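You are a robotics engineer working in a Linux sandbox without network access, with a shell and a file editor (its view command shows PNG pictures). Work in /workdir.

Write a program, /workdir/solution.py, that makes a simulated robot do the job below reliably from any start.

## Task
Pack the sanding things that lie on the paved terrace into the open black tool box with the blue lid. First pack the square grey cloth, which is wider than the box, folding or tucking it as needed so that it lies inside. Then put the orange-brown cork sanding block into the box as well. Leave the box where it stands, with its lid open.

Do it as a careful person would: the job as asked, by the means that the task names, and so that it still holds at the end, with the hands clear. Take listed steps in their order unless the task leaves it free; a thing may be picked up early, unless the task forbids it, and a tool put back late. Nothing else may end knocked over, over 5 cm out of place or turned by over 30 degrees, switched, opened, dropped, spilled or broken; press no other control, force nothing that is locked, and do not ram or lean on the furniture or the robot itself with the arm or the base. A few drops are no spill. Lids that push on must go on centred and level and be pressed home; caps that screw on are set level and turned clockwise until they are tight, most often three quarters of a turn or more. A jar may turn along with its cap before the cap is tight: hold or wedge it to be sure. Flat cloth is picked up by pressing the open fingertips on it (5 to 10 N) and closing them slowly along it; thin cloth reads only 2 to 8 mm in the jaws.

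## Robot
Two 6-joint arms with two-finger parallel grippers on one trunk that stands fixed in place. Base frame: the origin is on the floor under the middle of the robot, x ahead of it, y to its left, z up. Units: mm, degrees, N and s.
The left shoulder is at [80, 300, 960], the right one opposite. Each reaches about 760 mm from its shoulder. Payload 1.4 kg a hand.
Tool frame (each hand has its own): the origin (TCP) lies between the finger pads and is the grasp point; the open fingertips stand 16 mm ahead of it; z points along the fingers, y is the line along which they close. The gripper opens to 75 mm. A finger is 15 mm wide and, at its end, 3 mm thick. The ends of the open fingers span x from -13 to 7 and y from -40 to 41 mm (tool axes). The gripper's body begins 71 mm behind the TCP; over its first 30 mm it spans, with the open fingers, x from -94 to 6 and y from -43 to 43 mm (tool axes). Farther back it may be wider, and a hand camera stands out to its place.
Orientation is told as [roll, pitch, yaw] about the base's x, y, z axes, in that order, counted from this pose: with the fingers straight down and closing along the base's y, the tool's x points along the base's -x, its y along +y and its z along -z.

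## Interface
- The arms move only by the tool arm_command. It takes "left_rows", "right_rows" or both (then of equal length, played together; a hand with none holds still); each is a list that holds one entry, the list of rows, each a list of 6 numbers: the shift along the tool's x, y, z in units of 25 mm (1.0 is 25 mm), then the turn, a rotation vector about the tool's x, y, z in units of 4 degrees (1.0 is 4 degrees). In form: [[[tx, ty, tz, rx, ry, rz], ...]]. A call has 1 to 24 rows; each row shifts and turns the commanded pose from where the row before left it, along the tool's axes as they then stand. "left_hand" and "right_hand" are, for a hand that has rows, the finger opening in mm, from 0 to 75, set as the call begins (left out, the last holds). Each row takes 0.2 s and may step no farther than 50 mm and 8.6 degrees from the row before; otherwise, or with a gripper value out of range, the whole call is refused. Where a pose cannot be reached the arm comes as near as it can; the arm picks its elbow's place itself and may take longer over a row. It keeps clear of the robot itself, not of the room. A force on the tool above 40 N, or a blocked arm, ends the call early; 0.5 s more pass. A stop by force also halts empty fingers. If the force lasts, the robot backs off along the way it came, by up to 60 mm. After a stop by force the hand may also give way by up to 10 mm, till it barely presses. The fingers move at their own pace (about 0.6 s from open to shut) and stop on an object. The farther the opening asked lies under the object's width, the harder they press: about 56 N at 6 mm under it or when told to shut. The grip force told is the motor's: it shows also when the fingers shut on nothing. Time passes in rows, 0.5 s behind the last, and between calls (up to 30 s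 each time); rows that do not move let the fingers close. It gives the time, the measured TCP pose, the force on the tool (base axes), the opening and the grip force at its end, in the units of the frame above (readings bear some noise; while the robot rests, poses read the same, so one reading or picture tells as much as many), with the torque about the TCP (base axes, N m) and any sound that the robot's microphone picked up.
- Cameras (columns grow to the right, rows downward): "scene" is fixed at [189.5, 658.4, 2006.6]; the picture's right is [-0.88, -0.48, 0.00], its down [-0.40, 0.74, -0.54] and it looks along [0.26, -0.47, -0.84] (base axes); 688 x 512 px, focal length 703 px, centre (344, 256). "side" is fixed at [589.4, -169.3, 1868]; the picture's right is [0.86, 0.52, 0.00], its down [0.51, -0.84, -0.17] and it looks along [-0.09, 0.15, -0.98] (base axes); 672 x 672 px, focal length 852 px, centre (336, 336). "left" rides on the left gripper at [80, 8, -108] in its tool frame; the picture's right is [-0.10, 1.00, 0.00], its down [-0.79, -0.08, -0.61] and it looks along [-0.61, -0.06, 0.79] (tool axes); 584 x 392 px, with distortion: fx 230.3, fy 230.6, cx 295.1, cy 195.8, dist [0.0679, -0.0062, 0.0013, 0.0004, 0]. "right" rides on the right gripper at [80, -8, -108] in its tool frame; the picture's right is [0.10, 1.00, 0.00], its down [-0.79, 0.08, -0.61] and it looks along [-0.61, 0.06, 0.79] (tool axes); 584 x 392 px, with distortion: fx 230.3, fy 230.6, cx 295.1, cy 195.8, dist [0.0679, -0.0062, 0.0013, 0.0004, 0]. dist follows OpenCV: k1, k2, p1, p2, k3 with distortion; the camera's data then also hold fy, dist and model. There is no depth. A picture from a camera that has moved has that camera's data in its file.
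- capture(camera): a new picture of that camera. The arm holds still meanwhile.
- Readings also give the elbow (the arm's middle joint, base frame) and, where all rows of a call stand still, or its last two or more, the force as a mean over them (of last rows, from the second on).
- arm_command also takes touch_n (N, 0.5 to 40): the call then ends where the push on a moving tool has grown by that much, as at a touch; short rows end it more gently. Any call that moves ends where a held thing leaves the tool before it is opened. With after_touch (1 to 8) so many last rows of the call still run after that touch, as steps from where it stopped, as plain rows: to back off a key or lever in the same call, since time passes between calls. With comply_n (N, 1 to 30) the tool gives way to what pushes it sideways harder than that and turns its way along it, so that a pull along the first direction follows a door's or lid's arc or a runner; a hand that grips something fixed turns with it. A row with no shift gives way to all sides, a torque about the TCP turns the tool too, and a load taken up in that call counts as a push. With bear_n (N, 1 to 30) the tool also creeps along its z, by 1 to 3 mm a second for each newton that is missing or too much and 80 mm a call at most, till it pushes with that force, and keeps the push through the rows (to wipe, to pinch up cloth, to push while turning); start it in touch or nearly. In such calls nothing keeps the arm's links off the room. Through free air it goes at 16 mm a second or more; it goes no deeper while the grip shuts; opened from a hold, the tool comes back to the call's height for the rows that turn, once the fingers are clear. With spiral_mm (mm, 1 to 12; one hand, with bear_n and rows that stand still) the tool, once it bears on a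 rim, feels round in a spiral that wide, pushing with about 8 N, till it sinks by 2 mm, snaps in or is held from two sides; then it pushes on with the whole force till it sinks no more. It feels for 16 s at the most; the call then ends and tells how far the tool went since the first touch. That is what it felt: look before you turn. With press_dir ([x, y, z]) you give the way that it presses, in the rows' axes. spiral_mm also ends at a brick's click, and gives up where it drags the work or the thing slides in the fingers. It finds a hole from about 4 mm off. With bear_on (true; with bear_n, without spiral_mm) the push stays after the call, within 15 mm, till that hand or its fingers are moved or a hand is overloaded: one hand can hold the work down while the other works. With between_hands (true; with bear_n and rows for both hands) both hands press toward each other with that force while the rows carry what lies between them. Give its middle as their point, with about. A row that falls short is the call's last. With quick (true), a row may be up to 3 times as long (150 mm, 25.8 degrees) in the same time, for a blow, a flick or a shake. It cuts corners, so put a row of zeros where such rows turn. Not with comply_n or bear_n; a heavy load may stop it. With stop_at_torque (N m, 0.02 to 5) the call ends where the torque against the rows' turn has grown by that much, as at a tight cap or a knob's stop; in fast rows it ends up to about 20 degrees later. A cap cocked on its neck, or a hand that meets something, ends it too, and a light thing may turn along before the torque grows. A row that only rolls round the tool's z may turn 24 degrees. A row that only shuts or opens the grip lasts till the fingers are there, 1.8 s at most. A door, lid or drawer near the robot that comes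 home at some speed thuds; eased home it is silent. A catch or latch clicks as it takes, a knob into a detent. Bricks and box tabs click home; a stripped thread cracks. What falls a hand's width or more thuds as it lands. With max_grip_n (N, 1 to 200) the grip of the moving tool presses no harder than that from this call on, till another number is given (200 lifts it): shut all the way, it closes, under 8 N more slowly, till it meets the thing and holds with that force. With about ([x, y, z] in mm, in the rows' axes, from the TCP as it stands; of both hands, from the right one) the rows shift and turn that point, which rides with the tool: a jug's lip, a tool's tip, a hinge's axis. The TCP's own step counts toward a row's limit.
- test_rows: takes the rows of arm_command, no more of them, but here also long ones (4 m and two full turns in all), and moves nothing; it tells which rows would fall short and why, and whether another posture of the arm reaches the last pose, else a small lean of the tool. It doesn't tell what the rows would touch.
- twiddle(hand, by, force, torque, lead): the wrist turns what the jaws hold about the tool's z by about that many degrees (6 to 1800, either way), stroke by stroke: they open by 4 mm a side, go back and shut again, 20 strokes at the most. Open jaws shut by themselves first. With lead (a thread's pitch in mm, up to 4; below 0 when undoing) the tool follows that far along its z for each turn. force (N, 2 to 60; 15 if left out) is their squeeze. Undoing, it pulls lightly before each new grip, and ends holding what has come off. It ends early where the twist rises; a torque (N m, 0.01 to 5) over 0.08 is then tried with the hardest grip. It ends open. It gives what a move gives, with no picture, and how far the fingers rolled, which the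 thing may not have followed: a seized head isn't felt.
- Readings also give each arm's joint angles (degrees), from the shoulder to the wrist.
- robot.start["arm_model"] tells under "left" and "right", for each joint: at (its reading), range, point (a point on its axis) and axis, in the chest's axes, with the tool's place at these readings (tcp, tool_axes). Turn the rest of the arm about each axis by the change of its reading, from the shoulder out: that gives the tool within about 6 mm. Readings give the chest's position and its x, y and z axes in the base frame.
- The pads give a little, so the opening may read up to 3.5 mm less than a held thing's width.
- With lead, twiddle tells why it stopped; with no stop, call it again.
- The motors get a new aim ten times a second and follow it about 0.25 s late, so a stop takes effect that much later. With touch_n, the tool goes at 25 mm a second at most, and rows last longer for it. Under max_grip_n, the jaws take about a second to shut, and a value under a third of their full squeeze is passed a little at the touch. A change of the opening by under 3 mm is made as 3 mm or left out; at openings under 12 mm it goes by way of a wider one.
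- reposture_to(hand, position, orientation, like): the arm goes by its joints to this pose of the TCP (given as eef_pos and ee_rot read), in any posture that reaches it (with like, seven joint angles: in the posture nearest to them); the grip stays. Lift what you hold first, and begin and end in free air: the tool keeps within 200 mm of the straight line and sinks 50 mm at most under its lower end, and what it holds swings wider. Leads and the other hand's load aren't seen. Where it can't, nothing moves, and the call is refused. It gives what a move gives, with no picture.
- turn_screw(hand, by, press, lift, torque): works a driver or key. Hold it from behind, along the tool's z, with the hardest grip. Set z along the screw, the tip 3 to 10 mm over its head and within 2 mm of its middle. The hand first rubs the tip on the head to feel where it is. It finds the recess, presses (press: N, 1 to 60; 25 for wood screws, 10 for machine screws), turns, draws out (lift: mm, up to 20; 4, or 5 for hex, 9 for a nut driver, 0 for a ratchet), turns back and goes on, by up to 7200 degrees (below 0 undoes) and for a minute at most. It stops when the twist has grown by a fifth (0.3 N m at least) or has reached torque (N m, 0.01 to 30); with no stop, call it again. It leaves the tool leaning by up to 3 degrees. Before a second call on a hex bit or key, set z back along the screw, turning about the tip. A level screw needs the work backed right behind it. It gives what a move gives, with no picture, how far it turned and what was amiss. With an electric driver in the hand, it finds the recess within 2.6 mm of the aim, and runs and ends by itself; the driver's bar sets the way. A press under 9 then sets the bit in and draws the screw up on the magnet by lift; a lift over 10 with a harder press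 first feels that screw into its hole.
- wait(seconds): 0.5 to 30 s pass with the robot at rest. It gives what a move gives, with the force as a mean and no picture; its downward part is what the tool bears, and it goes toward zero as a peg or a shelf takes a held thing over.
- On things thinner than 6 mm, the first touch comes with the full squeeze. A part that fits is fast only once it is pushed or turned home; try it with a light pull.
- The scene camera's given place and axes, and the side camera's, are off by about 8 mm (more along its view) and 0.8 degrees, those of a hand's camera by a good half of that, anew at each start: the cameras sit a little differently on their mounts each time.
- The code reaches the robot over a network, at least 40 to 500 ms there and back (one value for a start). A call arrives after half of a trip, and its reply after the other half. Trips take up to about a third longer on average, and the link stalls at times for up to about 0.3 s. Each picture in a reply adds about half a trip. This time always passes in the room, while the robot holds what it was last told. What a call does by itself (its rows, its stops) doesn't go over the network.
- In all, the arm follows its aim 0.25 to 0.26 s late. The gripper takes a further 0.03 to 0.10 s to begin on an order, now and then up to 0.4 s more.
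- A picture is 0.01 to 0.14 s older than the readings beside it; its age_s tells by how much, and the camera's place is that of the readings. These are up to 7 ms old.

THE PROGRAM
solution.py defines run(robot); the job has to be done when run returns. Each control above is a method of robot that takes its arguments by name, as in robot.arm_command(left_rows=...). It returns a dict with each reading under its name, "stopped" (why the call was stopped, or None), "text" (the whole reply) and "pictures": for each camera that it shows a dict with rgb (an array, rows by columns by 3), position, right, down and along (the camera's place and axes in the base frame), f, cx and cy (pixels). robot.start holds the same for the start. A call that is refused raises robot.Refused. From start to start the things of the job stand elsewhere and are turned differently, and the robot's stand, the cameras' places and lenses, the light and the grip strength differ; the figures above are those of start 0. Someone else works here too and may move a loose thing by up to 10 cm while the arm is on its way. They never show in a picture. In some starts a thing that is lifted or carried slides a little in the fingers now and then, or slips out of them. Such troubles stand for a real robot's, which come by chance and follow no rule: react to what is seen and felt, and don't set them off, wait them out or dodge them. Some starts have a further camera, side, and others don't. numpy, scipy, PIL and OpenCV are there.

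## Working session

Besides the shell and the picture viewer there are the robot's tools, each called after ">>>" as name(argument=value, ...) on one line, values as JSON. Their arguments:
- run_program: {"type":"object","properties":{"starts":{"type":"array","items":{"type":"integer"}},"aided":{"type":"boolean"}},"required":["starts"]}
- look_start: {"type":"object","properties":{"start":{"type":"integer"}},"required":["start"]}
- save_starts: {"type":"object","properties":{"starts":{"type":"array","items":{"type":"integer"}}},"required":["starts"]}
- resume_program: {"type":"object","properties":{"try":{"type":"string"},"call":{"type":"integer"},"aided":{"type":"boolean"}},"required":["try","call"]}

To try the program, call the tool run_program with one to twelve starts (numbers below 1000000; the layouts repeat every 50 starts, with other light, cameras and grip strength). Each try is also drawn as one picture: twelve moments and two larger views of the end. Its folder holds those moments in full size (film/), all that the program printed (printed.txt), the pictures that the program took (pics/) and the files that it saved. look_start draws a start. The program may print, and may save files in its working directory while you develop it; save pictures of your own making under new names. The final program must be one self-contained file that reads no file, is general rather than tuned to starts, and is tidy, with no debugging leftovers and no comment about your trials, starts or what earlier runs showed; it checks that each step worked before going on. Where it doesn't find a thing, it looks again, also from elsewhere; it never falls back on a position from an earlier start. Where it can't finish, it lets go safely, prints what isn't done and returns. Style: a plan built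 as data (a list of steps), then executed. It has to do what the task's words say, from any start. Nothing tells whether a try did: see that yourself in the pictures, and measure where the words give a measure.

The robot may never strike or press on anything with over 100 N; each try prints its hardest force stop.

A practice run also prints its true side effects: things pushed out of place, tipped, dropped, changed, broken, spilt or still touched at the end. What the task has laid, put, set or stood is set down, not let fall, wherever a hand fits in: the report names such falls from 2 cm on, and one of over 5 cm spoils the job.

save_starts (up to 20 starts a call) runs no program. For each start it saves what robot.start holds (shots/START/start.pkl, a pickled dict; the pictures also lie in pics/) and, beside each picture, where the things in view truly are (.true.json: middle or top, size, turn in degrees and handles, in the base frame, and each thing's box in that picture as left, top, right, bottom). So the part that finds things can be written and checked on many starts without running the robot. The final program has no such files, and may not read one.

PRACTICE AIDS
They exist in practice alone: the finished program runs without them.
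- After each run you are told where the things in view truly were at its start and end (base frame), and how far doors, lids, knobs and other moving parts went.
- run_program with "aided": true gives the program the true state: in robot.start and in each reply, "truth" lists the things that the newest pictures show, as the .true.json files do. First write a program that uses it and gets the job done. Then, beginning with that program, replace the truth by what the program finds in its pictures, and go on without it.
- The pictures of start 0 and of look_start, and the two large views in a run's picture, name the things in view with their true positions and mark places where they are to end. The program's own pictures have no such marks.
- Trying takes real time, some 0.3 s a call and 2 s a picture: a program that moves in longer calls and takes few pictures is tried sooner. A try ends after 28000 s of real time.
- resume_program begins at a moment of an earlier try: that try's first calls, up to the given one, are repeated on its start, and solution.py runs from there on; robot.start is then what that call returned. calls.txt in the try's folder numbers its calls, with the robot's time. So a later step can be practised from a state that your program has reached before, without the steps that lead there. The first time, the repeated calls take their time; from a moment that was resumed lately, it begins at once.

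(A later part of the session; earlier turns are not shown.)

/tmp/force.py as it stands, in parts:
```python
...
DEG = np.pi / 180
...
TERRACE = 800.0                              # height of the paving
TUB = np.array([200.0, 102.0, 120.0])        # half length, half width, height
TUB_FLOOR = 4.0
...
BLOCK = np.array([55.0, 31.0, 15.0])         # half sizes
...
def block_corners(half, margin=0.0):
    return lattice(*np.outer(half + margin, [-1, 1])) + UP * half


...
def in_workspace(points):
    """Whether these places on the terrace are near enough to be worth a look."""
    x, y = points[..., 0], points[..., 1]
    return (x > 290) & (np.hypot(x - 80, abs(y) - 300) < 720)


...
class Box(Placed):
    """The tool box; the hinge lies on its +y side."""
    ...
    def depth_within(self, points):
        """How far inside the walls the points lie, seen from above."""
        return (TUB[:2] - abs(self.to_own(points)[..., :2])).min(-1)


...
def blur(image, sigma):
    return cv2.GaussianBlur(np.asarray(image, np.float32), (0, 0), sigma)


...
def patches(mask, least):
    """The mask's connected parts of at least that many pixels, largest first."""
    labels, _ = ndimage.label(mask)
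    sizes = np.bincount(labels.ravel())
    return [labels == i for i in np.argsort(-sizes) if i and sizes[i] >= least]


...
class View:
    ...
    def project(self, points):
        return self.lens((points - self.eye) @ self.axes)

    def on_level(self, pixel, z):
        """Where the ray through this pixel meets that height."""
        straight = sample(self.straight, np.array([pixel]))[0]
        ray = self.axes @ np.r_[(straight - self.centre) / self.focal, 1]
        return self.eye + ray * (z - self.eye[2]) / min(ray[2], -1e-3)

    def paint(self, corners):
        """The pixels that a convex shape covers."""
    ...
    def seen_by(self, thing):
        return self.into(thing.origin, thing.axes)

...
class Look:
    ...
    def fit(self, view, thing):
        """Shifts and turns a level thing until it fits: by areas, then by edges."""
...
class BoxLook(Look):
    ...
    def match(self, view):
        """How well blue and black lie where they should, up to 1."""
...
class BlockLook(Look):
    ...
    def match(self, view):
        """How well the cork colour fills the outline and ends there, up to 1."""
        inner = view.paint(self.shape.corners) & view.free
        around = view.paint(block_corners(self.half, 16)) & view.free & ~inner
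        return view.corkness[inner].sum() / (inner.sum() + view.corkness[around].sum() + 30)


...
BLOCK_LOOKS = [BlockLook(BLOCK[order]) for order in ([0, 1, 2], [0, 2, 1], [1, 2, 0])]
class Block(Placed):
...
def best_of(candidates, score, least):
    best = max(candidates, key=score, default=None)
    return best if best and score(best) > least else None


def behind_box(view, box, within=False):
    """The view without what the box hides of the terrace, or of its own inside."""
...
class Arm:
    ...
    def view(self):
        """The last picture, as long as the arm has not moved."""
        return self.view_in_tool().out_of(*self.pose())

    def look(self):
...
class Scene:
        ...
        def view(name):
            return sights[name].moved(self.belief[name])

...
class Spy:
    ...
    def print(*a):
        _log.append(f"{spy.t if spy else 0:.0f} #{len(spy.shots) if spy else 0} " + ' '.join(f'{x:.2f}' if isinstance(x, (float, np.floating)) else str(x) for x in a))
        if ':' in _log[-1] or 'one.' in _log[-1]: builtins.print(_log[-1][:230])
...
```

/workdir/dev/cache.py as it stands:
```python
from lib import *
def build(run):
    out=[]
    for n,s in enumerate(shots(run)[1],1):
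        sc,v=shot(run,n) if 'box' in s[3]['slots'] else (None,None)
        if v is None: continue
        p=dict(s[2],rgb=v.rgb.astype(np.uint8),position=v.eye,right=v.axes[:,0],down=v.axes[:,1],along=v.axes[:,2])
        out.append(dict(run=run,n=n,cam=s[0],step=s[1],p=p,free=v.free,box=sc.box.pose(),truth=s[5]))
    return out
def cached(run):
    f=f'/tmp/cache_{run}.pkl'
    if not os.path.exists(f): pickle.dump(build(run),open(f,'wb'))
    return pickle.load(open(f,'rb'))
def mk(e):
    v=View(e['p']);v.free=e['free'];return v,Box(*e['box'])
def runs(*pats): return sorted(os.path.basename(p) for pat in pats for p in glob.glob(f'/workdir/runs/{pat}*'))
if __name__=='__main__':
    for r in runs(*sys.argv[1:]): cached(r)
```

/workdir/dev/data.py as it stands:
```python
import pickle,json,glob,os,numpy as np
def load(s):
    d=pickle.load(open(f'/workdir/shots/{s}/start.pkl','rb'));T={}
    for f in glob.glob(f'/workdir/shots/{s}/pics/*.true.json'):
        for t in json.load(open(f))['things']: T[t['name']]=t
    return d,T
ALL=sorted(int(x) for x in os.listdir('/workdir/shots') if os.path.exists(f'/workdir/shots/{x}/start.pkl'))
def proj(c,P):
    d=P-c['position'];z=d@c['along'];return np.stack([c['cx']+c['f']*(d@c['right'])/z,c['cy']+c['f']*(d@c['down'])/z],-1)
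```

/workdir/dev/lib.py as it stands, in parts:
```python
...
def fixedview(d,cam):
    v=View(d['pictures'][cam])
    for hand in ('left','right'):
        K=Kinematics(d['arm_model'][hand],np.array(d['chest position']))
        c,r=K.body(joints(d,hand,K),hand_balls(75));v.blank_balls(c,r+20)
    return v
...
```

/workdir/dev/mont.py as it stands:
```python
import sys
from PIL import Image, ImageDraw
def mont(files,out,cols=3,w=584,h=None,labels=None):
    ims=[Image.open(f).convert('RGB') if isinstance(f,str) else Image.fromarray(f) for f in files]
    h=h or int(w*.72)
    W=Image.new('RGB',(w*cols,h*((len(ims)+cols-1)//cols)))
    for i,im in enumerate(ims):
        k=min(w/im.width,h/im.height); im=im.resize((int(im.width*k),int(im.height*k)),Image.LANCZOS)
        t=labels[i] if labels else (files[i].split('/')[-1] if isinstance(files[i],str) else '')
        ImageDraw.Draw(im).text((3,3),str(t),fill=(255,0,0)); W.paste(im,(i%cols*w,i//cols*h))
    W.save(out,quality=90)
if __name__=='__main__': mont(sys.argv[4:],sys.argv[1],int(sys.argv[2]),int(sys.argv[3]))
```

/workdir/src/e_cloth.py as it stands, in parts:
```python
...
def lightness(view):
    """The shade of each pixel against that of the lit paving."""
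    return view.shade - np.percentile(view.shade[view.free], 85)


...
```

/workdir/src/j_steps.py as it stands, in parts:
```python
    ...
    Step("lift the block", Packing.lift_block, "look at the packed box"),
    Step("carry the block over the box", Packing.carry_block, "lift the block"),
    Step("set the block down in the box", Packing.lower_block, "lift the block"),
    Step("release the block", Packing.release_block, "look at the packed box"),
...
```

>>> run_program(starts=[5,55,24,32,36], aided=true)

```text
start 5: the program ran to its end; ended at 211 s after 79 calls; force stops 0; side effects: none; picture: runs/025_start5/film.png
truly, at the start (base frame, mm): rag middle [559.0, 339.0, 803.0], its own corners [[697.0, 474.0, 803.0], [433.0, 478.0, 804.0], [426.0, 211.0, 803.0], [690.0, 208.0, 804.0]], 100% lying open; tool box middle [505.0, -42.0, 861.0], turned -99.0 degrees; sanding block middle [624.0, -333.0, 815.0], turned 81.0 degrees; started screw middle [720.0, -403.0, 845.0], turned -90.0 degrees; brown screw box left flap middle [748.0, 364.0, 910.0], turned to 6.0 degrees (shut 0.0, open 110.0); short batten middle [763.0, -403.0, 827.0], turned 0.0 degrees; tool box lid middle [678.0, -69.0, 1017.0], turned to 105.0 degrees (shut 0.0, open 105.0); brown screw box lock tab middle [803.0, 313.0, 912.0], turned to 22.0 degrees (shut -89.0, open 110.0); pointed picket middle [719.0, -566.0, 809.0], turned -90.0 degrees; brown screw box middle [813.0, 342.0, 854.0], turned -18.0 degrees; started screw middle [808.0, -403.0, 845.0], turned -90.0 degrees; wood chip middle [719.0, 567.0, 801.0], turned 25.0 degrees; wood chip middle [827.0, 253.0, 801.0], turned -40.0 degrees
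truly, at the end (base frame, mm): rag middle [559.0, 339.0, 803.0], its own corners [[697.0, 474.0, 803.0], [433.0, 478.0, 804.0], [426.0, 211.0, 803.0], [690.0, 208.0, 804.0]], 100% lying open; tool box middle [505.0, -42.0, 861.0], turned -99.0 degrees; sanding block middle [494.0, -91.0, 819.0], turned 81.0 degrees
truly, parts that move: brown screw box left flap turns from 0 (shut) to 110 (open) degrees: 6 at the start, 6 to 6 on the way, 6 at the end; tool box lid turns from 0 (shut) to 105 (open) degrees: 105 at the start, 105 to 105 on the way, 105 at the end; brown screw box lock tab turns from -89 (shut) to 110 (open) degrees: 22 at the start, 22 to 22 on the way, 22 at the end
209 #21 Done: the cloth and the sanding block lie in the tool box.

start 55: the program ran to its end; ended at 182 s after 78 calls; force stops 0; side effects: none; picture: runs/025_start55/film.png
truly, at the start (base frame, mm): rag middle [559.0, 339.0, 803.0], its own corners [[697.0, 474.0, 803.0], [433.0, 478.0, 804.0], [426.0, 211.0, 803.0], [690.0, 208.0, 804.0]], 100% lying open; tool box middle [505.0, -42.0, 861.0], turned -99.0 degrees; sanding block middle [624.0, -333.0, 815.0], turned 81.0 degrees; started screw middle [720.0, -403.0, 845.0], turned -90.0 degrees; brown screw box left flap middle [748.0, 364.0, 910.0], turned to 6.0 degrees (shut 0.0, open 110.0); short batten middle [763.0, -403.0, 827.0], turned 0.0 degrees; tool box lid middle [678.0, -69.0, 1017.0], turned to 105.0 degrees (shut 0.0, open 105.0); brown screw box lock tab middle [803.0, 313.0, 912.0], turned to 22.0 degrees (shut -89.0, open 110.0); pointed picket middle [719.0, -566.0, 809.0], turned -90.0 degrees; brown screw box middle [813.0, 342.0, 854.0], turned -18.0 degrees; started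 screw middle [808.0, -403.0, 845.0], turned -90.0 degrees; wood chip middle [719.0, 567.0, 801.0], turned 25.0 degrees; wood chip middle [827.0, 253.0, 801.0], turned -40.0 degrees
truly, at the end (base frame, mm): rag middle [559.0, 339.0, 803.0], its own corners [[697.0, 474.0, 803.0], [433.0, 478.0, 804.0], [426.0, 211.0, 803.0], [690.0, 208.0, 804.0]], 100% lying open; tool box middle [505.0, -42.0, 861.0], turned -99.0 degrees; sanding block middle [494.0, -89.0, 819.0], turned 80.0 degrees
truly, parts that move: brown screw box left flap turns from 0 (shut) to 110 (open) degrees: 6 at the start, 6 to 6 on the way, 6 at the end; tool box lid turns from 0 (shut) to 105 (open) degrees: 105 at the start, 105 to 105 on the way, 105 at the end; brown screw box lock tab turns from -89 (shut) to 110 (open) degrees: 22 at the start, 22 to 22 on the way, 22 at the end
182 #21 Done: the cloth and the sanding block lie in the tool box.

start 24: the program ran to its end; ended at 324 s after 149 calls; force stops 0; side effects: sanding block was dropped, not set down; sanding block was let fall 6 cm into its place; picture: runs/025_start24/film.png
truly, at the start (base frame, mm): rag middle [559.0, 389.0, 803.0], its own corners [[697.0, 524.0, 803.0], [433.0, 528.0, 804.0], [426.0, 261.0, 803.0], [690.0, 258.0, 804.0]], 100% lying open; tool box middle [542.0, 29.0, 861.0], turned 100.0 degrees; sanding block middle [595.0, -263.0, 815.0], turned -60.0 degrees; tool box lid middle [370.0, -1.0, 1017.0], turned to 105.0 degrees (shut 0.0, open 105.0); wood chip middle [728.0, 254.0, 801.0], turned 10.0 degrees; brown screw box left flap middle [748.0, 414.0, 910.0], turned to 6.0 degrees (shut 0.0, open 110.0); short batten middle [763.0, -353.0, 827.0], turned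 0.0 degrees; pointed picket middle [719.0, -516.0, 809.0], turned -90.0 degrees; brown screw box lock tab middle [803.0, 363.0, 912.0], turned to 22.0 degrees (shut -89.0, open 110.0); brown screw box middle [813.0, 392.0, 854.0], turned -18.0 degrees; wood chip middle [827.0, 303.0, 801.0], turned -40.0 degrees
truly, at the end (base frame, mm): rag middle [559.0, 389.0, 803.0], its own corners [[697.0, 524.0, 803.0], [433.0, 528.0, 804.0], [426.0, 261.0, 803.0], [690.0, 258.0, 804.0]], 100% lying open; tool box middle [542.0, 29.0, 861.0], turned 100.0 degrees; sanding block middle [684.0, -288.0, 815.0], turned -159.0 degrees
truly, parts that move: tool box lid turns from 0 (shut) to 105 (open) degrees: 105 at the start, 105 to 105 on the way, 105 at the end; brown screw box left flap turns from 0 (shut) to 110 (open) degrees: 6 at the start, 6 to 6 on the way, 6 at the end; brown screw box lock tab turns from -89 (shut) to 110 (open) degrees: 22 at the start, 22 to 22 on the way, 22 at the end; brown screw box right flap turns from 0 (shut) to 110 (open) degrees: 14 at the start, 14 to 14 on the way, 14 at the end; brown screw box lid turns from 0 (shut) to 170 (open) degrees: 177.2 at the start, 177.2 to 177.2 on the way, 177.2 at the end
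132 #13 miss 25.61 ['stopped in row 16 (right hand): the held thing left the tool; the commanded pose is now the measured one'] [ 5.2 35.2 62.8 63.2 -5.8 88. ]
132 #13 Could not lift the block: stopped in row 16 (right hand): the held thing left the tool; the commanded pose is now the measured one
150 #16 Could not see that the block lies inside: it is not in the box
182 #25 Could not find the block: it is not to be seen
193 #28 Could not see that the block lies inside: it is not in the box
225 #37 Could not find the block: it is not to be seen
236 #40 Could not see that the block lies inside: it is not in the box
268 #49 Could not find the block: it is not to be seen
280 #52 Could not see that the block lies inside: it is not in the box
313 #61 Could not find the block: it is not to be seen
323 #64 Could not see that the block lies inside: it is not in the box
323 #64 Not done: see that the block lies inside

start 32: the program ran to its end; ended at 160 s after 69 calls; force stops 0; side effects: none; picture: runs/025_start32/film.png
truly, at the start (base frame, mm): rag middle [559.0, 389.0, 803.0], its own corners [[697.0, 524.0, 803.0], [433.0, 528.0, 804.0], [426.0, 261.0, 803.0], [690.0, 258.0, 804.0]], 100% lying open; tool box middle [570.0, 20.0, 861.0], turned -90.0 degrees; sanding block middle [573.0, -245.0, 815.0], turned -4.0 degrees; brown screw box left flap middle [748.0, 414.0, 910.0], turned to 6.0 degrees (shut 0.0, open 110.0); short batten middle [763.0, -353.0, 827.0], turned 0.0 degrees; pointed picket middle [719.0, -516.0, 809.0], turned -90.0 degrees; brown screw box lock tab middle [803.0, 363.0, 912.0], turned to 22.0 degrees (shut -89.0, open 110.0); brown screw box middle [813.0, 392.0, 854.0], turned -18.0 degrees
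truly, at the end (base frame, mm): rag middle [559.0, 389.0, 803.0], its own corners [[697.0, 524.0, 803.0], [433.0, 528.0, 804.0], [426.0, 261.0, 803.0], [690.0, 258.0, 804.0]], 100% lying open; tool box middle [570.0, 20.0, 861.0], turned -90.0 degrees; sanding block middle [583.0, -35.0, 819.0], turned -88.0 degrees
truly, parts that move: brown screw box left flap turns from 0 (shut) to 110 (open) degrees: 6 at the start, 6 to 6 on the way, 6 at the end; brown screw box lock tab turns from -89 (shut) to 110 (open) degrees: 22 at the start, 22 to 22 on the way, 22 at the end; tool box lid turns from 0 (shut) to 105 (open) degrees: 105 at the start, 105 to 105 on the way, 105 at the end
160 #20 Done: the cloth and the sanding block lie in the tool box.

start 36: the program ran to its end; ended at 148 s after 70 calls; force stops 0; side effects: none; picture: runs/025_start36/film.png
truly, at the start (base frame, mm): rag middle [559.0, 389.0, 803.0], its own corners [[697.0, 524.0, 803.0], [433.0, 528.0, 804.0], [426.0, 261.0, 803.0], [690.0, 258.0, 804.0]], 100% lying open; tool box middle [570.0, 20.0, 861.0], turned -90.0 degrees; sanding block middle [565.0, -245.0, 815.0], turned -172.0 degrees; started screw middle [720.0, -353.0, 845.0], turned -90.0 degrees; brown screw box left flap middle [748.0, 414.0, 910.0], turned to 6.0 degrees (shut 0.0, open 110.0); short batten middle [763.0, -353.0, 827.0], turned 0.0 degrees; pointed picket middle [719.0, -516.0, 809.0], turned -90.0 degrees; brown screw box lock tab middle [803.0, 363.0, 912.0], turned to 22.0 degrees (shut -89.0, open 110.0); started screw middle [808.0, -353.0, 845.0], turned -90.0 degrees; brown screw box middle [813.0, 392.0, 854.0], turned -18.0 degrees; wood chip middle [827.0, 303.0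, 801.0], turned -40.0 degrees
truly, at the end (base frame, mm): rag middle [559.0, 389.0, 803.0], its own corners [[697.0, 524.0, 803.0], [433.0, 528.0, 804.0], [426.0, 261.0, 803.0], [690.0, 258.0, 804.0]], 100% lying open; tool box middle [570.0, 20.0, 861.0], turned -90.0 degrees; sanding block middle [585.0, -32.0, 819.0], turned 89.0 degrees
truly, parts that move: brown screw box left flap turns from 0 (shut) to 110 (open) degrees: 6 at the start, 6 to 6 on the way, 6 at the end; brown screw box lock tab turns from -89 (shut) to 110 (open) degrees: 22 at the start, 22 to 22 on the way, 22 at the end; tool box lid turns from 0 (shut) to 105 (open) degrees: 105 at the start, 105 to 105 on the way, 105 at the end
147 #20 Done: the cloth and the sanding block lie in the tool box.
```

```bash
cd /workdir && for s in 5 55 24 32 36; do echo == $s; awk '/  grip [0-9]/{print; exit} /TRUE sand|choice|slide|bear|Could/{print}' runs/025_start$s/log.txt | cut -c1-110; done
```

```text
== 5
0 #0       TRUE sanding block [ 624. -333.  815.   81.] 
45 #8 choice [  0.   -7.9   6.7 -29.3 -11.2] [97.2 15.6 16.4  7.4 -0. ]
45 #8 slide [ -0.4   0.3  24.2  -0.   -0.1 224. ] 4549.33
70 #8    bear [ 617.5 -333.7  848.4] 0.00 [9.2, -0.4, 6.4] None
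73 #8    bear [ 617.8 -334.2  848.5] 0.00 [7.9, -0.5, 3.6] None
78 #8       TRUE sanding block [ 588. -389.  815.   81.] 
78 #8    bear [ 576.1 -395.3  847. ] 0.00 [5.5, 1.8, 5.2] None
87 #9 choice [ 0.  -0.5  6.8 -4.4 -5.5] [ 50.8   2.2 179.9  -1.4   0. ]
87 #9 slide [  0.    0.2  17.9   0.   -0.1 167.4] 1910.23
113 #9    bear [ 585.2 -387.1  848.9] 0.00 [8.2, -1.3, 5.0] None
115 #9    bear [ 585.2 -387.8  848.9] 0.00 [7.2, -1.3, 3.9] None
121 #9       TRUE sanding block [ 536. -377.  815.   80.] 
121 #9    bear [ 526.1 -372.6  847. ] 0.00 [6.0, -1.7, 5.9] None
130 #10 choice [ 0.   0.3  7.1 -2.4  0. ] [ 50.9   3.  179.9  -2.1  -0. ]
160 #13   grip 61.10
== 55
0 #0       TRUE sanding block [ 624. -333.  815.   81.] 
38 #8 choice [  0.   -7.9   6.7 -29.7 -11. ] [97.2 16.1 16.9  7.5  0. ]
38 #8 slide [ -0.4   0.3  24.    0.   -0.3 225. ] 4565.07
60 #8    bear [ 618.9 -334.   848. ] 0.00 [5.8, -1.0, 5.4] None
62 #8    bear [ 619.1 -334.5  848.3] 0.00 [7.1, 0.3, 2.9] None
68 #8       TRUE sanding block [ 590. -387.  815.   80.] 
68 #8    bear [ 580.  -393.9  846.8] 0.00 [7.1, 1.9, 6.4] None
75 #9 choice [ 0.  -0.5  6.8 -5.1 -6. ] [ 48.6   2.  179.9  -1.3  -0. ]
75 #9 slide [  0.    0.2  18.4  -0.   -0.1 170.5] 2013.26
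98 #9    bear [ 588.9 -384.2  848.7] 0.00 [7.3, -1.5, 5.3] None
100 #9    bear [ 588.9 -384.4  848.8] 0.00 [6.9, -0.9, 4.2] None
105 #9       TRUE sanding block [ 542. -378.  815.   80.] 
105 #9    bear [ 530.9 -373.5  847.2] 0.00 [6.6, -2.0, 5.6] None
113 #10 choice [ 0.   0.3  7.1 -2.4  0. ] [ 48.5   3.  179.9  -2.    0. ]
139 #13   grip 61.00
== 24
0 #0       TRUE sanding block [ 595. -263.  815.  -60.] 
58 #9 choice [180.  -41.2  12.4 -15.2 -11.5] [-108.6   15.2  172.8    3.5   53.6]
58 #9 slide [  1.7   0.2  20.5  -0.   -0.  224.7] 3204.12
80 #9    bear [ 591.4 -261.3  847.2] 0.00 [4.2, 0.3, 4.7] None
82 #9    bear [ 590.8 -261.4  847.1] 0.00 [5.0, -0.3, 4.1] None
88 #9       TRUE sanding block [ 559. -318.  815.  -60.] 
88 #9    bear [ 550.5 -322.4  847.4] 0.00 [4.8, 2.2, 5.0] None
95 #10 choice [ 0.  20.5  7.7  8.6 -1.7] [-75.2   6.1   0.  -10.  -83.7]
127 #13   grip 61.40
== 32
0 #0       TRUE sanding block [ 573. -245.  815.   -4.] 
43 #8 choice [  0.    2.8   6.9 -10.3   8.5] [64.2 25.7  5.1 17.6  0. ]
43 #8 slide [ -2.4  -0.1  12.5   0.7  -6.5 220.2] 2288.65
68 #8    bear [ 567.4 -245.4  846. ] 0.00 [10.0, 1.4, 5.1] None
71 #8    bear [ 567.9 -245.9  846.6] 0.00 [12.5, 1.0, 3.4] None
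76 #8       TRUE sanding block [ 530. -290.  815.   -4.] 
76 #8    bear [ 518.8 -295.4  845.4] 0.00 [5.7, 2.2, 6.1] None
84 #9 choice [ 0.  -0.6  6.9 -0.5  0. ] [60.3 16.8  2.5 12.7 -0. ]
113 #12   grip 61.00
== 36
0 #0       TRUE sanding block [ 565. -245.  815. -172.] 
37 #8 choice [  0.  -10.3   6.7 -27.9   9.1] [96.2 32.  11.6 22.8  0. ]
37 #8 slide [ -2.6  -0.1  12.3   1.3  -6.7 225. ] 2581.18
60 #8    bear [ 559.  -244.6  846.8] 0.00 [8.1, 0.5, 8.2] None
62 #8    bear [ 558.8 -246.1  847.1] 0.00 [11.1, 2.3, 6.1] None
67 #8       TRUE sanding block [ 525. -302.  815. -172.] 
67 #8    bear [ 514.9 -307.4  846.8] 0.00 [3.6, 2.6, 4.9] None
74 #9 choice [ 0.  -1.1  6.9 -1.3 -0. ] [62.8 22.2  0.3 15.9  0. ]
103 #12   grip 61.20
```

```bash
cd /workdir && grep -v -E "look [0-9]" runs/025_start24/log.txt | sed -n '14,50p' | cut -c1-190; cat dev/lib.py; ls runs/025_start24/pics/*.png | sed -n '9,26p' | tr '\n' ' '
```

```text
95 #10 plan [ 0.  20.5  7.7  8.6 -1.7] [12.5 11.3]
115 #11 block [ 559.3 -319.4  119.5] [ 0.3  1.1  1.9  0.  -0.  -0.8]
120 #11   tcp [22.2  2.6 57.1] 1.49
120 #12 block [ 559.6 -317.7  120.2] [ 0.1 -0.1  1.8  0.   0.   0. ]
121 #12       settle [0.9 0.7 2.8] [ 0.1 -0.4  0.1 -0.2 -0.  -0.1]
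122 #12   tcp [22.   2.  56.7] 1.40
122 #13 block [ 559.7 -317.7  120.1] [ 0.1 -0.1  0.6  0.   0.  -0. ]
125 #13       settle [ 0.9 -0.2 -2.9] [-0.1  0.8 -0.8  0.4  0.1  0. ]
126 #13   tcp [19.8  0.7 26.7] 1.15
127 #13   grip 61.40
132 #13       TRUE sanding block [ 684. -288.  815. -159.] 
132 #13 miss 25.61 ['stopped in row 16 (right hand): the held thing left the tool; the commanded pose is now the measured one'] [ 5.2 35.2 62.8 63.2 -5.8 88. ]
132 #13 Could not lift the block: stopped in row 16 (right hand): the held thing left the tool; the commanded pose is now the measured one
150 #16 Could not see that the block lies inside: it is not in the box
182 #25 Could not find the block: it is not to be seen
193 #28 Could not see that the block lies inside: it is not in the box
225 #37 Could not find the block: it is not to be seen
236 #40 Could not see that the block lies inside: it is not in the box
268 #49 Could not find the block: it is not to be seen
280 #52 Could not see that the block lies inside: it is not in the box
313 #61 Could not find the block: it is not to be seen
323 #64 Could not see that the block lies inside: it is not in the box
323 #64 Not done: see that the block lies inside
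323 #64 end
import sys,time,glob;sys.path.insert(0,'/workdir/dev')
from data import *
from mont import mont
for f in sorted(glob.glob('/workdir/src/*.py')): exec(compile(open(f).read(),f,'exec'))
np.set_printoptions(precision=1,suppress=True,linewidth=200)
def joints(d,hand,K): return K.solve(np.array(d[hand+'_eef_pos']),Rotation.from_euler('xyz',d[hand+'_ee_rot'],degrees=True).as_matrix()@FINGERS_DOWN)[0]
def fixedview(d,cam):
    v=View(d['pictures'][cam])
    for hand in ('left','right'):
        K=Kinematics(d['arm_model'][hand],np.array(d['chest position']))
        c,r=K.body(joints(d,hand,K),hand_balls(75));v.blank_balls(c,r+20)
    return v
wrap=lambda a,p=360:(a+p/2)%p-p/2
def drawbox(v,box,im=None,col=(255,0,0)):
    im=v.rgb.astype(np.uint8).copy() if im is None else im
    for sh in (LID_SHAPE,TUB_SHAPE):
        p,_=sh.outline(box.to_own(v.eye))
        for u in v.project(box.to_base(p)): cv2.circle(im,tuple(int(round(x)) for x in u),1,col,-1)
    return im
def pic(path):
    d=json.load(open(path[:-4]+'.json'));d['rgb']=cv2.imread(path)[...,::-1].copy();return d
class Rb:
    def capture(s,camera): return {'pictures':{camera:s.pic}}
_runs={}
def shots(run):
    if run not in _runs:
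        _runs[run]=pickle.load(open(f'/workdir/runs/{run}/shots.pkl','rb'))+([f for f in sorted(glob.glob(f'/workdir/runs/{run}/pics/*.png')) if '/000_' not in f],)
    return _runs[run]
def shot(run,n):
    """scene and view as the program had them at picture #n (1-based)"""
    global print
    start,S,files=shots(run);cam,step,p,bel,rds,truth=S[n-1];assert cam in files[n-1].split('/')[-1]
    import builtins;print=lambda *a:None
    r=Rb();r.start=start;sc=Scene(r);sc.belief.__dict__.update(copy.deepcopy(bel));r.pic=dict(p,rgb=cv2.imread(files[n-1])[...,::-1].copy())
    for A,rd in zip(sc.arms,rds): A.reading=rd
    sc.arm=([A for A in sc.arms if A.name==cam]+[None])[0];sc.truth=truth;sc.step=step
    if sc.arm: v=sc.arm.look()
    else:
        v=View(r.pic)
        for A in sc.arms:
            c,rr=A.kin.body(A.posture(),A.balls());v.blank_balls(c,rr+20)
        v=v.moved(sc.belief[cam])
    print=builtins.print
    return sc,v
def dots(im,px,col):
    for u in px: cv2.circle(im,tuple(int(round(x)) for x in u),1,col,-1)
def show(v):
    im=v.rgb.astype(np.uint8).copy();im[grow(v.free,1)&~v.free]=(0,255,255);return im
runs/025_start24/pics/015_right.png runs/025_start24/pics/018_right.png runs/025_start24/pics/024_right.png runs/025_start24/pics/028_right.png runs/025_start24/pics/031_right.png runs/025_start24/pics/048_right.png runs/025_start24/pics/052_right.png runs/025_start24/pics/055_right.png runs/025_start24/pics/058_right.png runs/025_start24/pics/070_right.png runs/025_start24/pics/072_side.png runs/025_start24/pics/073_scene.png runs/025_start24/pics/074_side.png runs/025_start24/pics/075_scene.png runs/025_start24/pics/077_right.png runs/025_start24/pics/081_left.png runs/025_start24/pics/083_left.png runs/025_start24/pics/086_left.png 
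```

View /workdir/runs/025_start24/film.png

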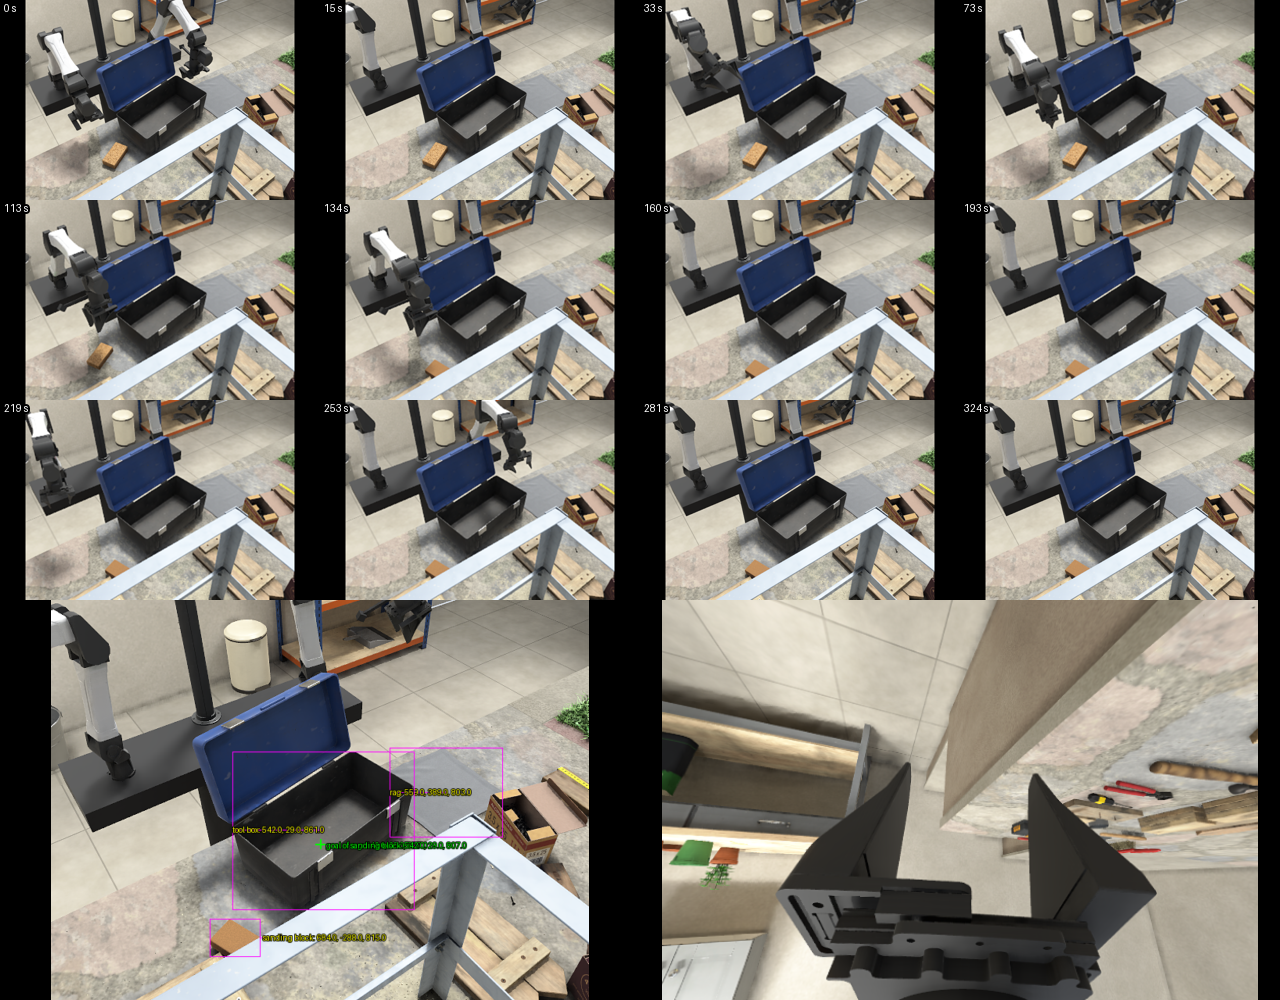

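```bash
cd /workdir/dev && cat mont.py; cat > t1.py <<'EOF'
from cache import *
E=cached('025_start24');ims=[]
for e in E:
    if e['n']<12 or e['n']>25: continue
    v,box=mk(e);t=e['truth']['sanding block'];b=Block(*t[:2],t[3]*DEG,800,BLOCK_LOOKS[0])
    m=v.seen_by(b).paint(block_corners(BLOCK,-3))&behind_box(v,box).free
    if m.sum()<100: continue
    sp=abs(v.shade-blur(v.shade,2))
    print(e['n'],e['cam'],m.sum(),'speckle %.3f orange %.2f green %.3f cork %.2f match %.2f light %.2f'%(np.median(sp[m]),np.median(v.orange[m]),np.median(v.tint[...,1][m]),v.corkness[m].mean(),b.look.match(behind_box(v,box).seen_by(b)),np.median(lightness(v)[m])))
    u=v.project(b.origin).astype(int);im=np.pad(v.rgb.astype(np.uint8),((100,100),(100,100),(0,0)))[u[1]+20:u[1]+180,u[0]+20:u[0]+180];ims.append(cv2.resize(im,(320,320)))
ims+=[ims[0]*0]*(-len(ims)%4)
cv2.imwrite('/workdir/pics/a.jpg',np.vstack([np.hstack(ims[i:i+4]) for i in range(0,len(ims),4)])[...,::-1])
EOF
rm -f ../pics/a.jpg; python t1.py
```

```text
import sys
from PIL import Image, ImageDraw
def mont(files,out,cols=3,w=584,h=None,labels=None):
    ims=[Image.open(f).convert('RGB') if isinstance(f,str) else Image.fromarray(f) for f in files]
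    h=h or int(w*.72)
    W=Image.new('RGB',(w*cols,h*((len(ims)+cols-1)//cols)))
    for i,im in enumerate(ims):
        k=min(w/im.width,h/im.height); im=im.resize((int(im.width*k),int(im.height*k)),Image.LANCZOS)
        t=labels[i] if labels else (files[i].split('/')[-1] if isinstance(files[i],str) else '')
        ImageDraw.Draw(im).text((3,3),str(t),fill=(255,0,0)); W.paste(im,(i%cols*w,i//cols*h))
    W.save(out,quality=90)
if __name__=='__main__': mont(sys.argv[4:],sys.argv[1],int(sys.argv[2]),int(sys.argv[3]))
12 right 15232 speckle 0.054 orange 0.56 green 0.044 cork 0.99 match 0.94 light -0.70
13 right 15209 speckle 0.053 orange 0.56 green 0.044 cork 0.99 match 0.95 light -0.68
15 side 5275 speckle 0.025 orange 0.68 green 0.052 cork 1.00 match 0.89 light -0.27
16 scene 2659 speckle 0.008 orange 0.58 green 0.013 cork 0.52 match 0.46 light -0.30
17 side 5275 speckle 0.025 orange 0.68 green 0.052 cork 1.00 match 0.89 light -0.27
18 scene 2659 speckle 0.009 orange 0.58 green 0.011 cork 0.52 match 0.46 light -0.30
19 right 2870 speckle 0.016 orange 0.63 green 0.043 cork 0.98 match 0.85 light -0.28
23 right 284 speckle 0.024 orange 0.63 green 0.044 cork 0.95 match 0.73 light -0.33
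24 right 2032 speckle 0.016 orange 0.64 green 0.044 cork 0.97 match 0.83 light -0.28
25 right 2218 speckle 0.015 orange 0.63 green 0.040 cork 0.90 match 0.75 light -0.35
```

View /workdir/pics/a.jpg

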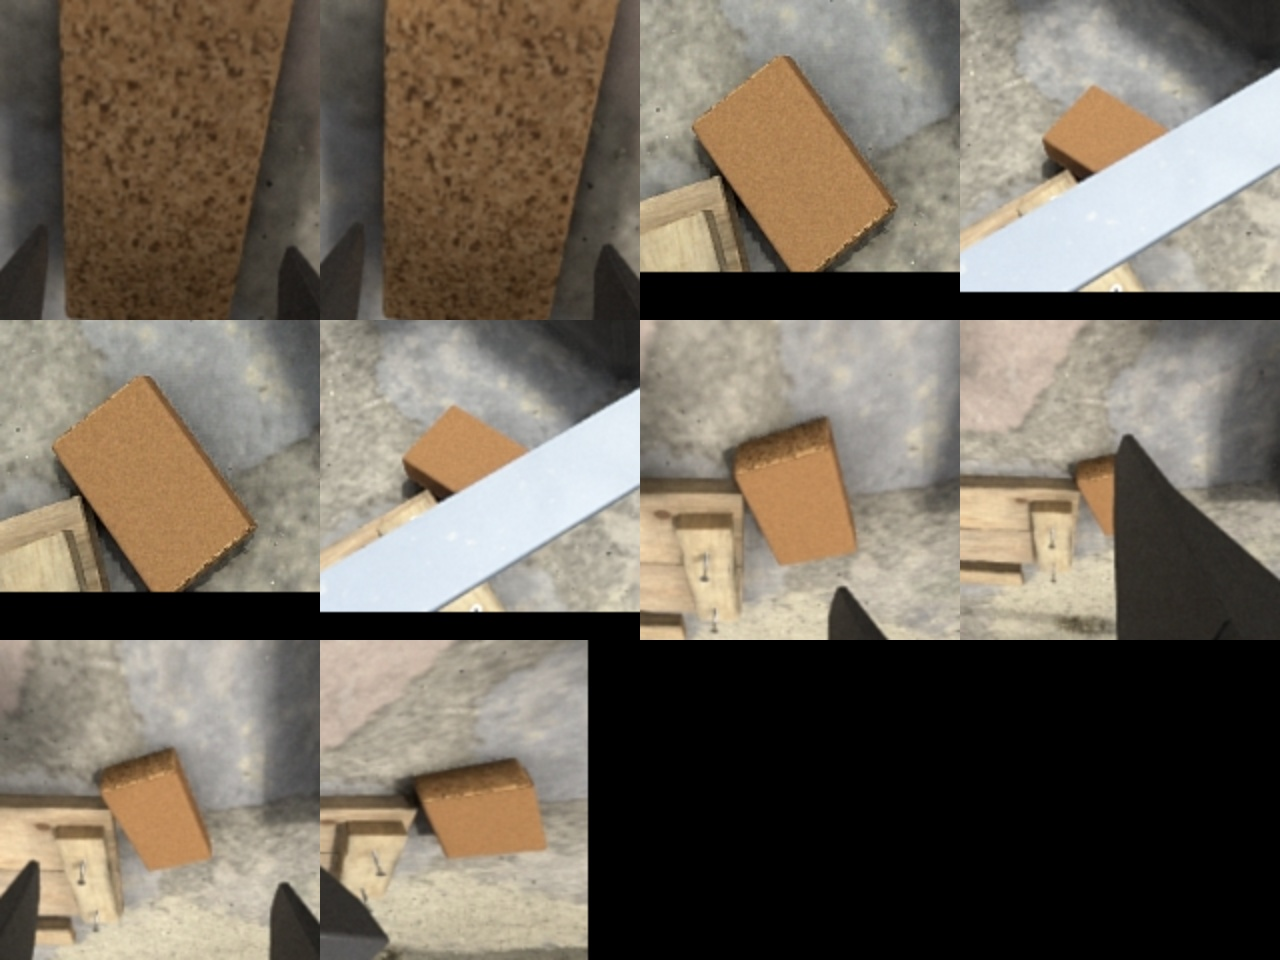

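```bash
cd /workdir/dev && cat data.py | head -20; cat > t_false.py <<'EOF'
from cache import *
def cands(view,box):
    speckle = abs(view.shade - blur(view.shade, 2))
    for patch in patches(blur(view.corkness, 1.5) > 0.75, 150):
        pixel = ndimage.center_of_mass(patch)[::-1]
        within = box.depth_within(view.on_level(pixel, TERRACE + TUB[2])) > 0
        level = TERRACE + TUB_FLOOR * within
        if not in_workspace(view.on_level(pixel, level)): continue
        shown = behind_box(view, box, within);r=[]
        for look in BLOCK_LOOKS:
            x, y, _ = view.on_level(pixel, level + look.half[2])
            ring = [Block(x, y, yaw, level, look) for yaw in np.arange(0, 180, 15) * DEG]
            guess = best_of(ring, lambda block: look.match(shown.seen_by(block)), 0.2)
            r.append(look.match(shown.seen_by(look.fit(shown, guess))) if guess else 0)
        yield [*view.on_level(pixel, level+15)[:2],patch.sum(),np.median(speckle[patch]),np.median(view.orange[patch]),np.median(view.tint[...,1][patch]),*r]
out=[];k=int(sys.argv[1])
if k==0:
  for s in ALL:
    d,T=load(s);b=T['tool box'];box=Box(*b['centre'][:2],b['yaw']*DEG)
    for cam in ('side','scene'):
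        if cam in d['pictures']:
            for c in cands(fixedview(d,cam),box): out.append((str(s),0,cam,'start',T['sanding block']['centre'],c))
for run in (runs('018'),runs('019','020','025_start24'))[k]:
    for e in cached(run):
        if e['cam'] in('side','scene') and e['step']!='find the block': continue
        if e['step'] in('carry the block over the box','set the block down in the box'): continue
        for c in cands(*mk(e)): out.append((run,e['n'],e['cam'],e['step'],e['truth']['sanding block'][:3],c))
    pickle.dump(out,open(f'/tmp/false{k}.pkl','wb'))
EOF
(OMP_NUM_THREADS=1 python t_false.py 0 & OMP_NUM_THREADS=1 python t_false.py 1; wait) 2>&1 | tail; df -h /tmp | tail -1
```

```text
import pickle,json,glob,os,numpy as np
def load(s):
    d=pickle.load(open(f'/workdir/shots/{s}/start.pkl','rb'));T={}
    for f in glob.glob(f'/workdir/shots/{s}/pics/*.true.json'):
        for t in json.load(open(f))['things']: T[t['name']]=t
    return d,T
ALL=sorted(int(x) for x in os.listdir('/workdir/shots') if os.path.exists(f'/workdir/shots/{x}/start.pkl'))
def proj(c,P):
    d=P-c['position'];z=d@c['along'];return np.stack([c['cx']+c['f']*(d@c['right'])/z,c['cy']+c['f']*(d@c['down'])/z],-1)
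/dev/vda        252G  5.5G   76G   7% /
```

```bash
cd /workdir/dev && cat > t2.py <<'EOF'
import pickle,numpy as np
np.set_printoptions(precision=3,suppress=True,linewidth=200)
O=pickle.load(open('/tmp/false0.pkl','rb'))+pickle.load(open('/tmp/false1.pkl','rb'))
C=np.array([o[5] for o in O]);true=np.array([np.hypot(*(np.array(o[4][:2])-o[5][:2]))<70 for o in O]);hand=np.array([o[2] in('left','right') for o in O])
sc=(C[:,6:]-[0,.12,.12]).max(1)
for nm,m in(('true hand',true&hand&(sc>.55)),('true fixed',true&~hand&(sc>.55)),('false hand',~true&hand),('false fixed',~true&~hand)):
    print(nm,m.sum());print(np.percentile(np.c_[C[m,3:6],sc[m]],[0,2,50,98,100],axis=0).T)
for i in np.argsort(-sc*~true)[:28]: print(O[i][:4],C[i])
EOF
python t2.py
```

```text
true hand 424
[[0.012 0.015 0.047 0.078 0.097]
 [0.464 0.504 0.58  0.68  0.749]
 [0.038 0.043 0.056 0.076 0.118]
 [0.566 0.66  0.887 0.963 0.983]]
true fixed 193
[[0.027 0.043 0.098 0.161 0.172]
 [0.511 0.548 0.603 0.682 0.702]
 [0.047 0.049 0.064 0.094 0.123]
 [0.649 0.687 0.909 0.953 0.965]]
false hand 93
[[0.011 0.013 0.03  0.086 0.102]
 [0.449 0.453 0.495 0.658 0.669]
 [0.05  0.052 0.067 0.096 0.103]
 [0.    0.    0.    0.747 0.773]]
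false fixed 128
[[0.008 0.008 0.063 0.143 0.193]
 [0.458 0.467 0.607 0.732 0.774]
 [0.038 0.052 0.088 0.13  0.141]
 [0.    0.087 0.471 0.856 0.912]]
('018_start122', 14, 'side', 'find the block') [ 758.428  335.951 1116.       0.079    0.674    0.092    0.912    0.92     0.921]
('025_start24', 53, 'side', 'find the block') [ 791.479  366.774 1734.       0.048    0.613    0.086    0.858    0.855    0.591]
('025_start24', 3, 'side', 'find the block') [ 785.709  367.473 1724.       0.049    0.611    0.085    0.858    0.857    0.603]
('025_start24', 41, 'side', 'find the block') [ 791.632  366.869 1720.       0.049    0.617    0.085    0.855    0.856    0.596]
('025_start24', 29, 'side', 'find the block') [ 791.908  366.727 1738.       0.049    0.611    0.084    0.853    0.855    0.601]
('025_start24', 17, 'side', 'find the block') [ 789.568  368.564 1739.       0.049    0.611    0.086    0.85     0.85     0.593]
('43', 0, 'side', 'start') [ 760.381  377.17  1359.       0.064    0.61     0.084    0.808    0.798    0.677]
('019_start131', 14, 'side', 'find the block') [ 771.011  383.01  1367.       0.05     0.665    0.094    0.791    0.789    0.668]
('019_start131', 22, 'side', 'find the block') [ 771.936  382.005 1366.       0.051    0.662    0.092    0.786    0.79     0.675]
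('27', 0, 'scene', 'start') [ 792.581  395.804 1474.       0.072    0.596    0.083    0.786    0.8      0.756]
('49', 0, 'side', 'start') [735.051 413.676 709.      0.045   0.588   0.082   0.779   0.821   0.781]
('019_start136', 18, 'right', 'calibrate the arm for the block') [778.079 401.599 303.      0.076   0.651   0.089   0.773   0.7     0.492]
('16', 0, 'side', 'start') [ 754.841  364.687 2043.       0.068    0.565    0.074    0.77     0.773    0.583]
('38', 0, 'scene', 'start') [ 783.369  345.474 1150.       0.083    0.634    0.093    0.763    0.712    0.506]
('018_start116', 11, 'left', 'look for the cloth in the box') [ 766.481  378.592 2290.       0.052    0.647    0.089    0.758    0.698    0.604]
('018_start118', 18, 'right', 'calibrate the arm for the block') [773.558 353.547 293.      0.063   0.636   0.087   0.745   0.709   0.751]
('29', 0, 'scene', 'start') [ 726.264  409.371 2727.       0.072    0.634    0.095    0.743    0.694    0.498]
('11', 0, 'side', 'start') [ 748.966  322.14  2641.       0.05     0.64     0.094    0.738    0.745    0.625]
('018_start122', 18, 'right', 'calibrate the arm for the block') [770.678 355.768 288.      0.102   0.637   0.082   0.737   0.36    0.63 ]
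('24', 0, 'side', 'start') [ 784.466  364.06  1723.       0.051    0.605    0.084    0.473    0.856    0.583]
('018_start106', 11, 'left', 'look for the cloth in the box') [ 750.934  442.922 2880.       0.04     0.657    0.095    0.731    0.832    0.612]
('49', 0, 'scene', 'start') [657.224 539.963 179.      0.015   0.573   0.09    0.714   0.463   0.49 ]
('49', 0, 'scene', 'start') [ 742.242  427.341 2548.       0.055    0.646    0.096    0.711    0.711    0.575]
('018_start123', 22, 'scene', 'find the block') [770.088 429.17  518.      0.082   0.672   0.095   0.697   0.765   0.574]
('018_start123', 15, 'scene', 'find the block') [770.061 425.146 517.      0.083   0.67    0.097   0.695   0.687   0.573]
('18', 0, 'scene', 'start') [765.743 350.944 521.      0.079   0.625   0.088   0.69    0.647   0.466]
('018_start116', 18, 'right', 'calibrate the arm for the block') [720.722 408.438 262.      0.097   0.669   0.094   0.688   0.589   0.537]
('018_start116', 17, 'right', 'calibrate the arm for the block') [758.981 400.556 560.      0.076   0.648   0.083   0.684   0.755   0.488]
```

```bash
cd /workdir/dev && python - <<'EOF'
s=open('t_false.py').read()
s=s.replace(";r=[]",";r=[];sh=[]").replace("""            r.append(look.match(shown.seen_by(look.fit(shown, guess))) if guess else 0)
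""","""            own=shown.seen_by(look.fit(shown, guess)) if guess else None
            r.append(look.match(own) if guess else 0)
            sh.append((own.paint(look.shape.corners)&own.free).sum()/ConvexHull(own.project(look.shape.corners)).volume if guess else 0)
""").replace(",*r]",",*r,*sh]")
open('t_false.py','w').write(s)
EOF
(OMP_NUM_THREADS=1 python t_false.py 0 & OMP_NUM_THREADS=1 python t_false.py 1; wait) 2>&1 | tail
cat > t2.py <<'EOF'
import pickle,numpy as np
np.set_printoptions(precision=2,suppress=True,linewidth=200)
O=pickle.load(open('/tmp/false0.pkl','rb'))+pickle.load(open('/tmp/false1.pkl','rb'))
C=np.array([o[5] for o in O]);true=np.array([np.hypot(*(np.array(o[4][:2])-o[5][:2]))<70 for o in O]);hand=np.array([o[2] in('left','right') for o in O])
sc=(C[:,6:9]*np.minimum(C[:,9:12]/.8,1)**.5-[0,.12,.12]).max(1);old=(C[:,6:9]-[0,.12,.12]).max(1)
for st in sorted({o[3] for o in O}):
  for h in(0,1):
    m=np.array([o[3]==st for o in O])&true&(hand==h)&(old>.55)
    if m.sum(): print(st,h,m.sum(),np.percentile(sc[m],[0,5,50]))
for h in (0,1):
  for i in np.argsort(-sc*~true*(hand==h))[:7]: print(O[i][:4],C[i],'%.2f'%sc[i])
EOF
python t2.py
```

```text
calibrate the arm for the block 1 47 [0.3  0.37 0.82]
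calibrate the arm for the cloth 1 47 [0.31 0.44 0.77]
choose a grip on the block 1 1 [0.87 0.87 0.87]
find the block 0 95 [0.48 0.85 0.92]
find the block 1 69 [0.57 0.7  0.85]
grip the block 1 147 [0.39 0.82 0.93]
look at the packed box 1 40 [0.25 0.52 0.89]
look for the cloth in the box 1 16 [0.35 0.44 0.8 ]
reach for the block 1 56 [0.66 0.78 0.88]
slide the block into easy reach 1 1 [0.88 0.88 0.88]
start 0 98 [0.04 0.33 0.87]
('29', 0, 'scene', 'start') [ 726.26  409.37 2727.      0.07    0.63    0.1     0.74    0.69    0.5     1.05    1.04    1.04] 0.74
('38', 0, 'scene', 'start') [ 783.37  345.47 1150.      0.08    0.63    0.09    0.76    0.71    0.51    0.73    0.73    1.05] 0.73
('49', 0, 'scene', 'start') [657.22 539.96 179.     0.02   0.57   0.09   0.71   0.46   0.49   0.78   0.98   0.86] 0.71
('49', 0, 'scene', 'start') [ 742.24  427.34 2548.      0.06    0.65    0.1     0.71    0.71    0.57    0.79    0.93    0.54] 0.71
('018_start123', 22, 'scene', 'find the block') [770.09 429.17 518.     0.08   0.67   0.1    0.7    0.76   0.57   0.97   0.54   1.07] 0.70
('018_start123', 15, 'scene', 'find the block') [770.06 425.15 517.     0.08   0.67   0.1    0.7    0.69   0.57   0.97   0.6    0.95] 0.70
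('018_start110', 14, 'side', 'find the block') [748.02 484.02 422.     0.01   0.54   0.08   0.68   0.42   0.43   0.87   0.7    0.78] 0.68
('018_start116', 11, 'left', 'look for the cloth in the box') [ 766.48  378.59 2290.      0.05    0.65    0.09    0.76    0.7     0.6     1.05    1.04    0.46] 0.76
('018_start106', 11, 'left', 'look for the cloth in the box') [ 750.93  442.92 2880.      0.04    0.66    0.1     0.73    0.83    0.61    0.99    0.97    0.68] 0.73
('018_start118', 18, 'right', 'calibrate the arm for the block') [773.56 353.55 293.     0.06   0.64   0.09   0.75   0.71   0.75   0.71   0.57   0.54] 0.70
('018_start122', 18, 'right', 'calibrate the arm for the block') [770.68 355.77 288.     0.1    0.64   0.08   0.74   0.36   0.63   0.71   0.74   0.62] 0.69
('018_start116', 17, 'right', 'calibrate the arm for the block') [758.98 400.56 560.     0.08   0.65   0.08   0.68   0.76   0.49   1.1    1.08   1.05] 0.68
('019_start136', 18, 'right', 'calibrate the arm for the block') [778.08 401.6  303.     0.08   0.65   0.09   0.77   0.7    0.49   0.57   0.56   0.81] 0.65
('018_start116', 28, 'right', 'look at the packed box') [ 763.77  400.64 1015.      0.08    0.65    0.09    0.64    0.75    0.53    1.05    1.04    0.96] 0.64
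```

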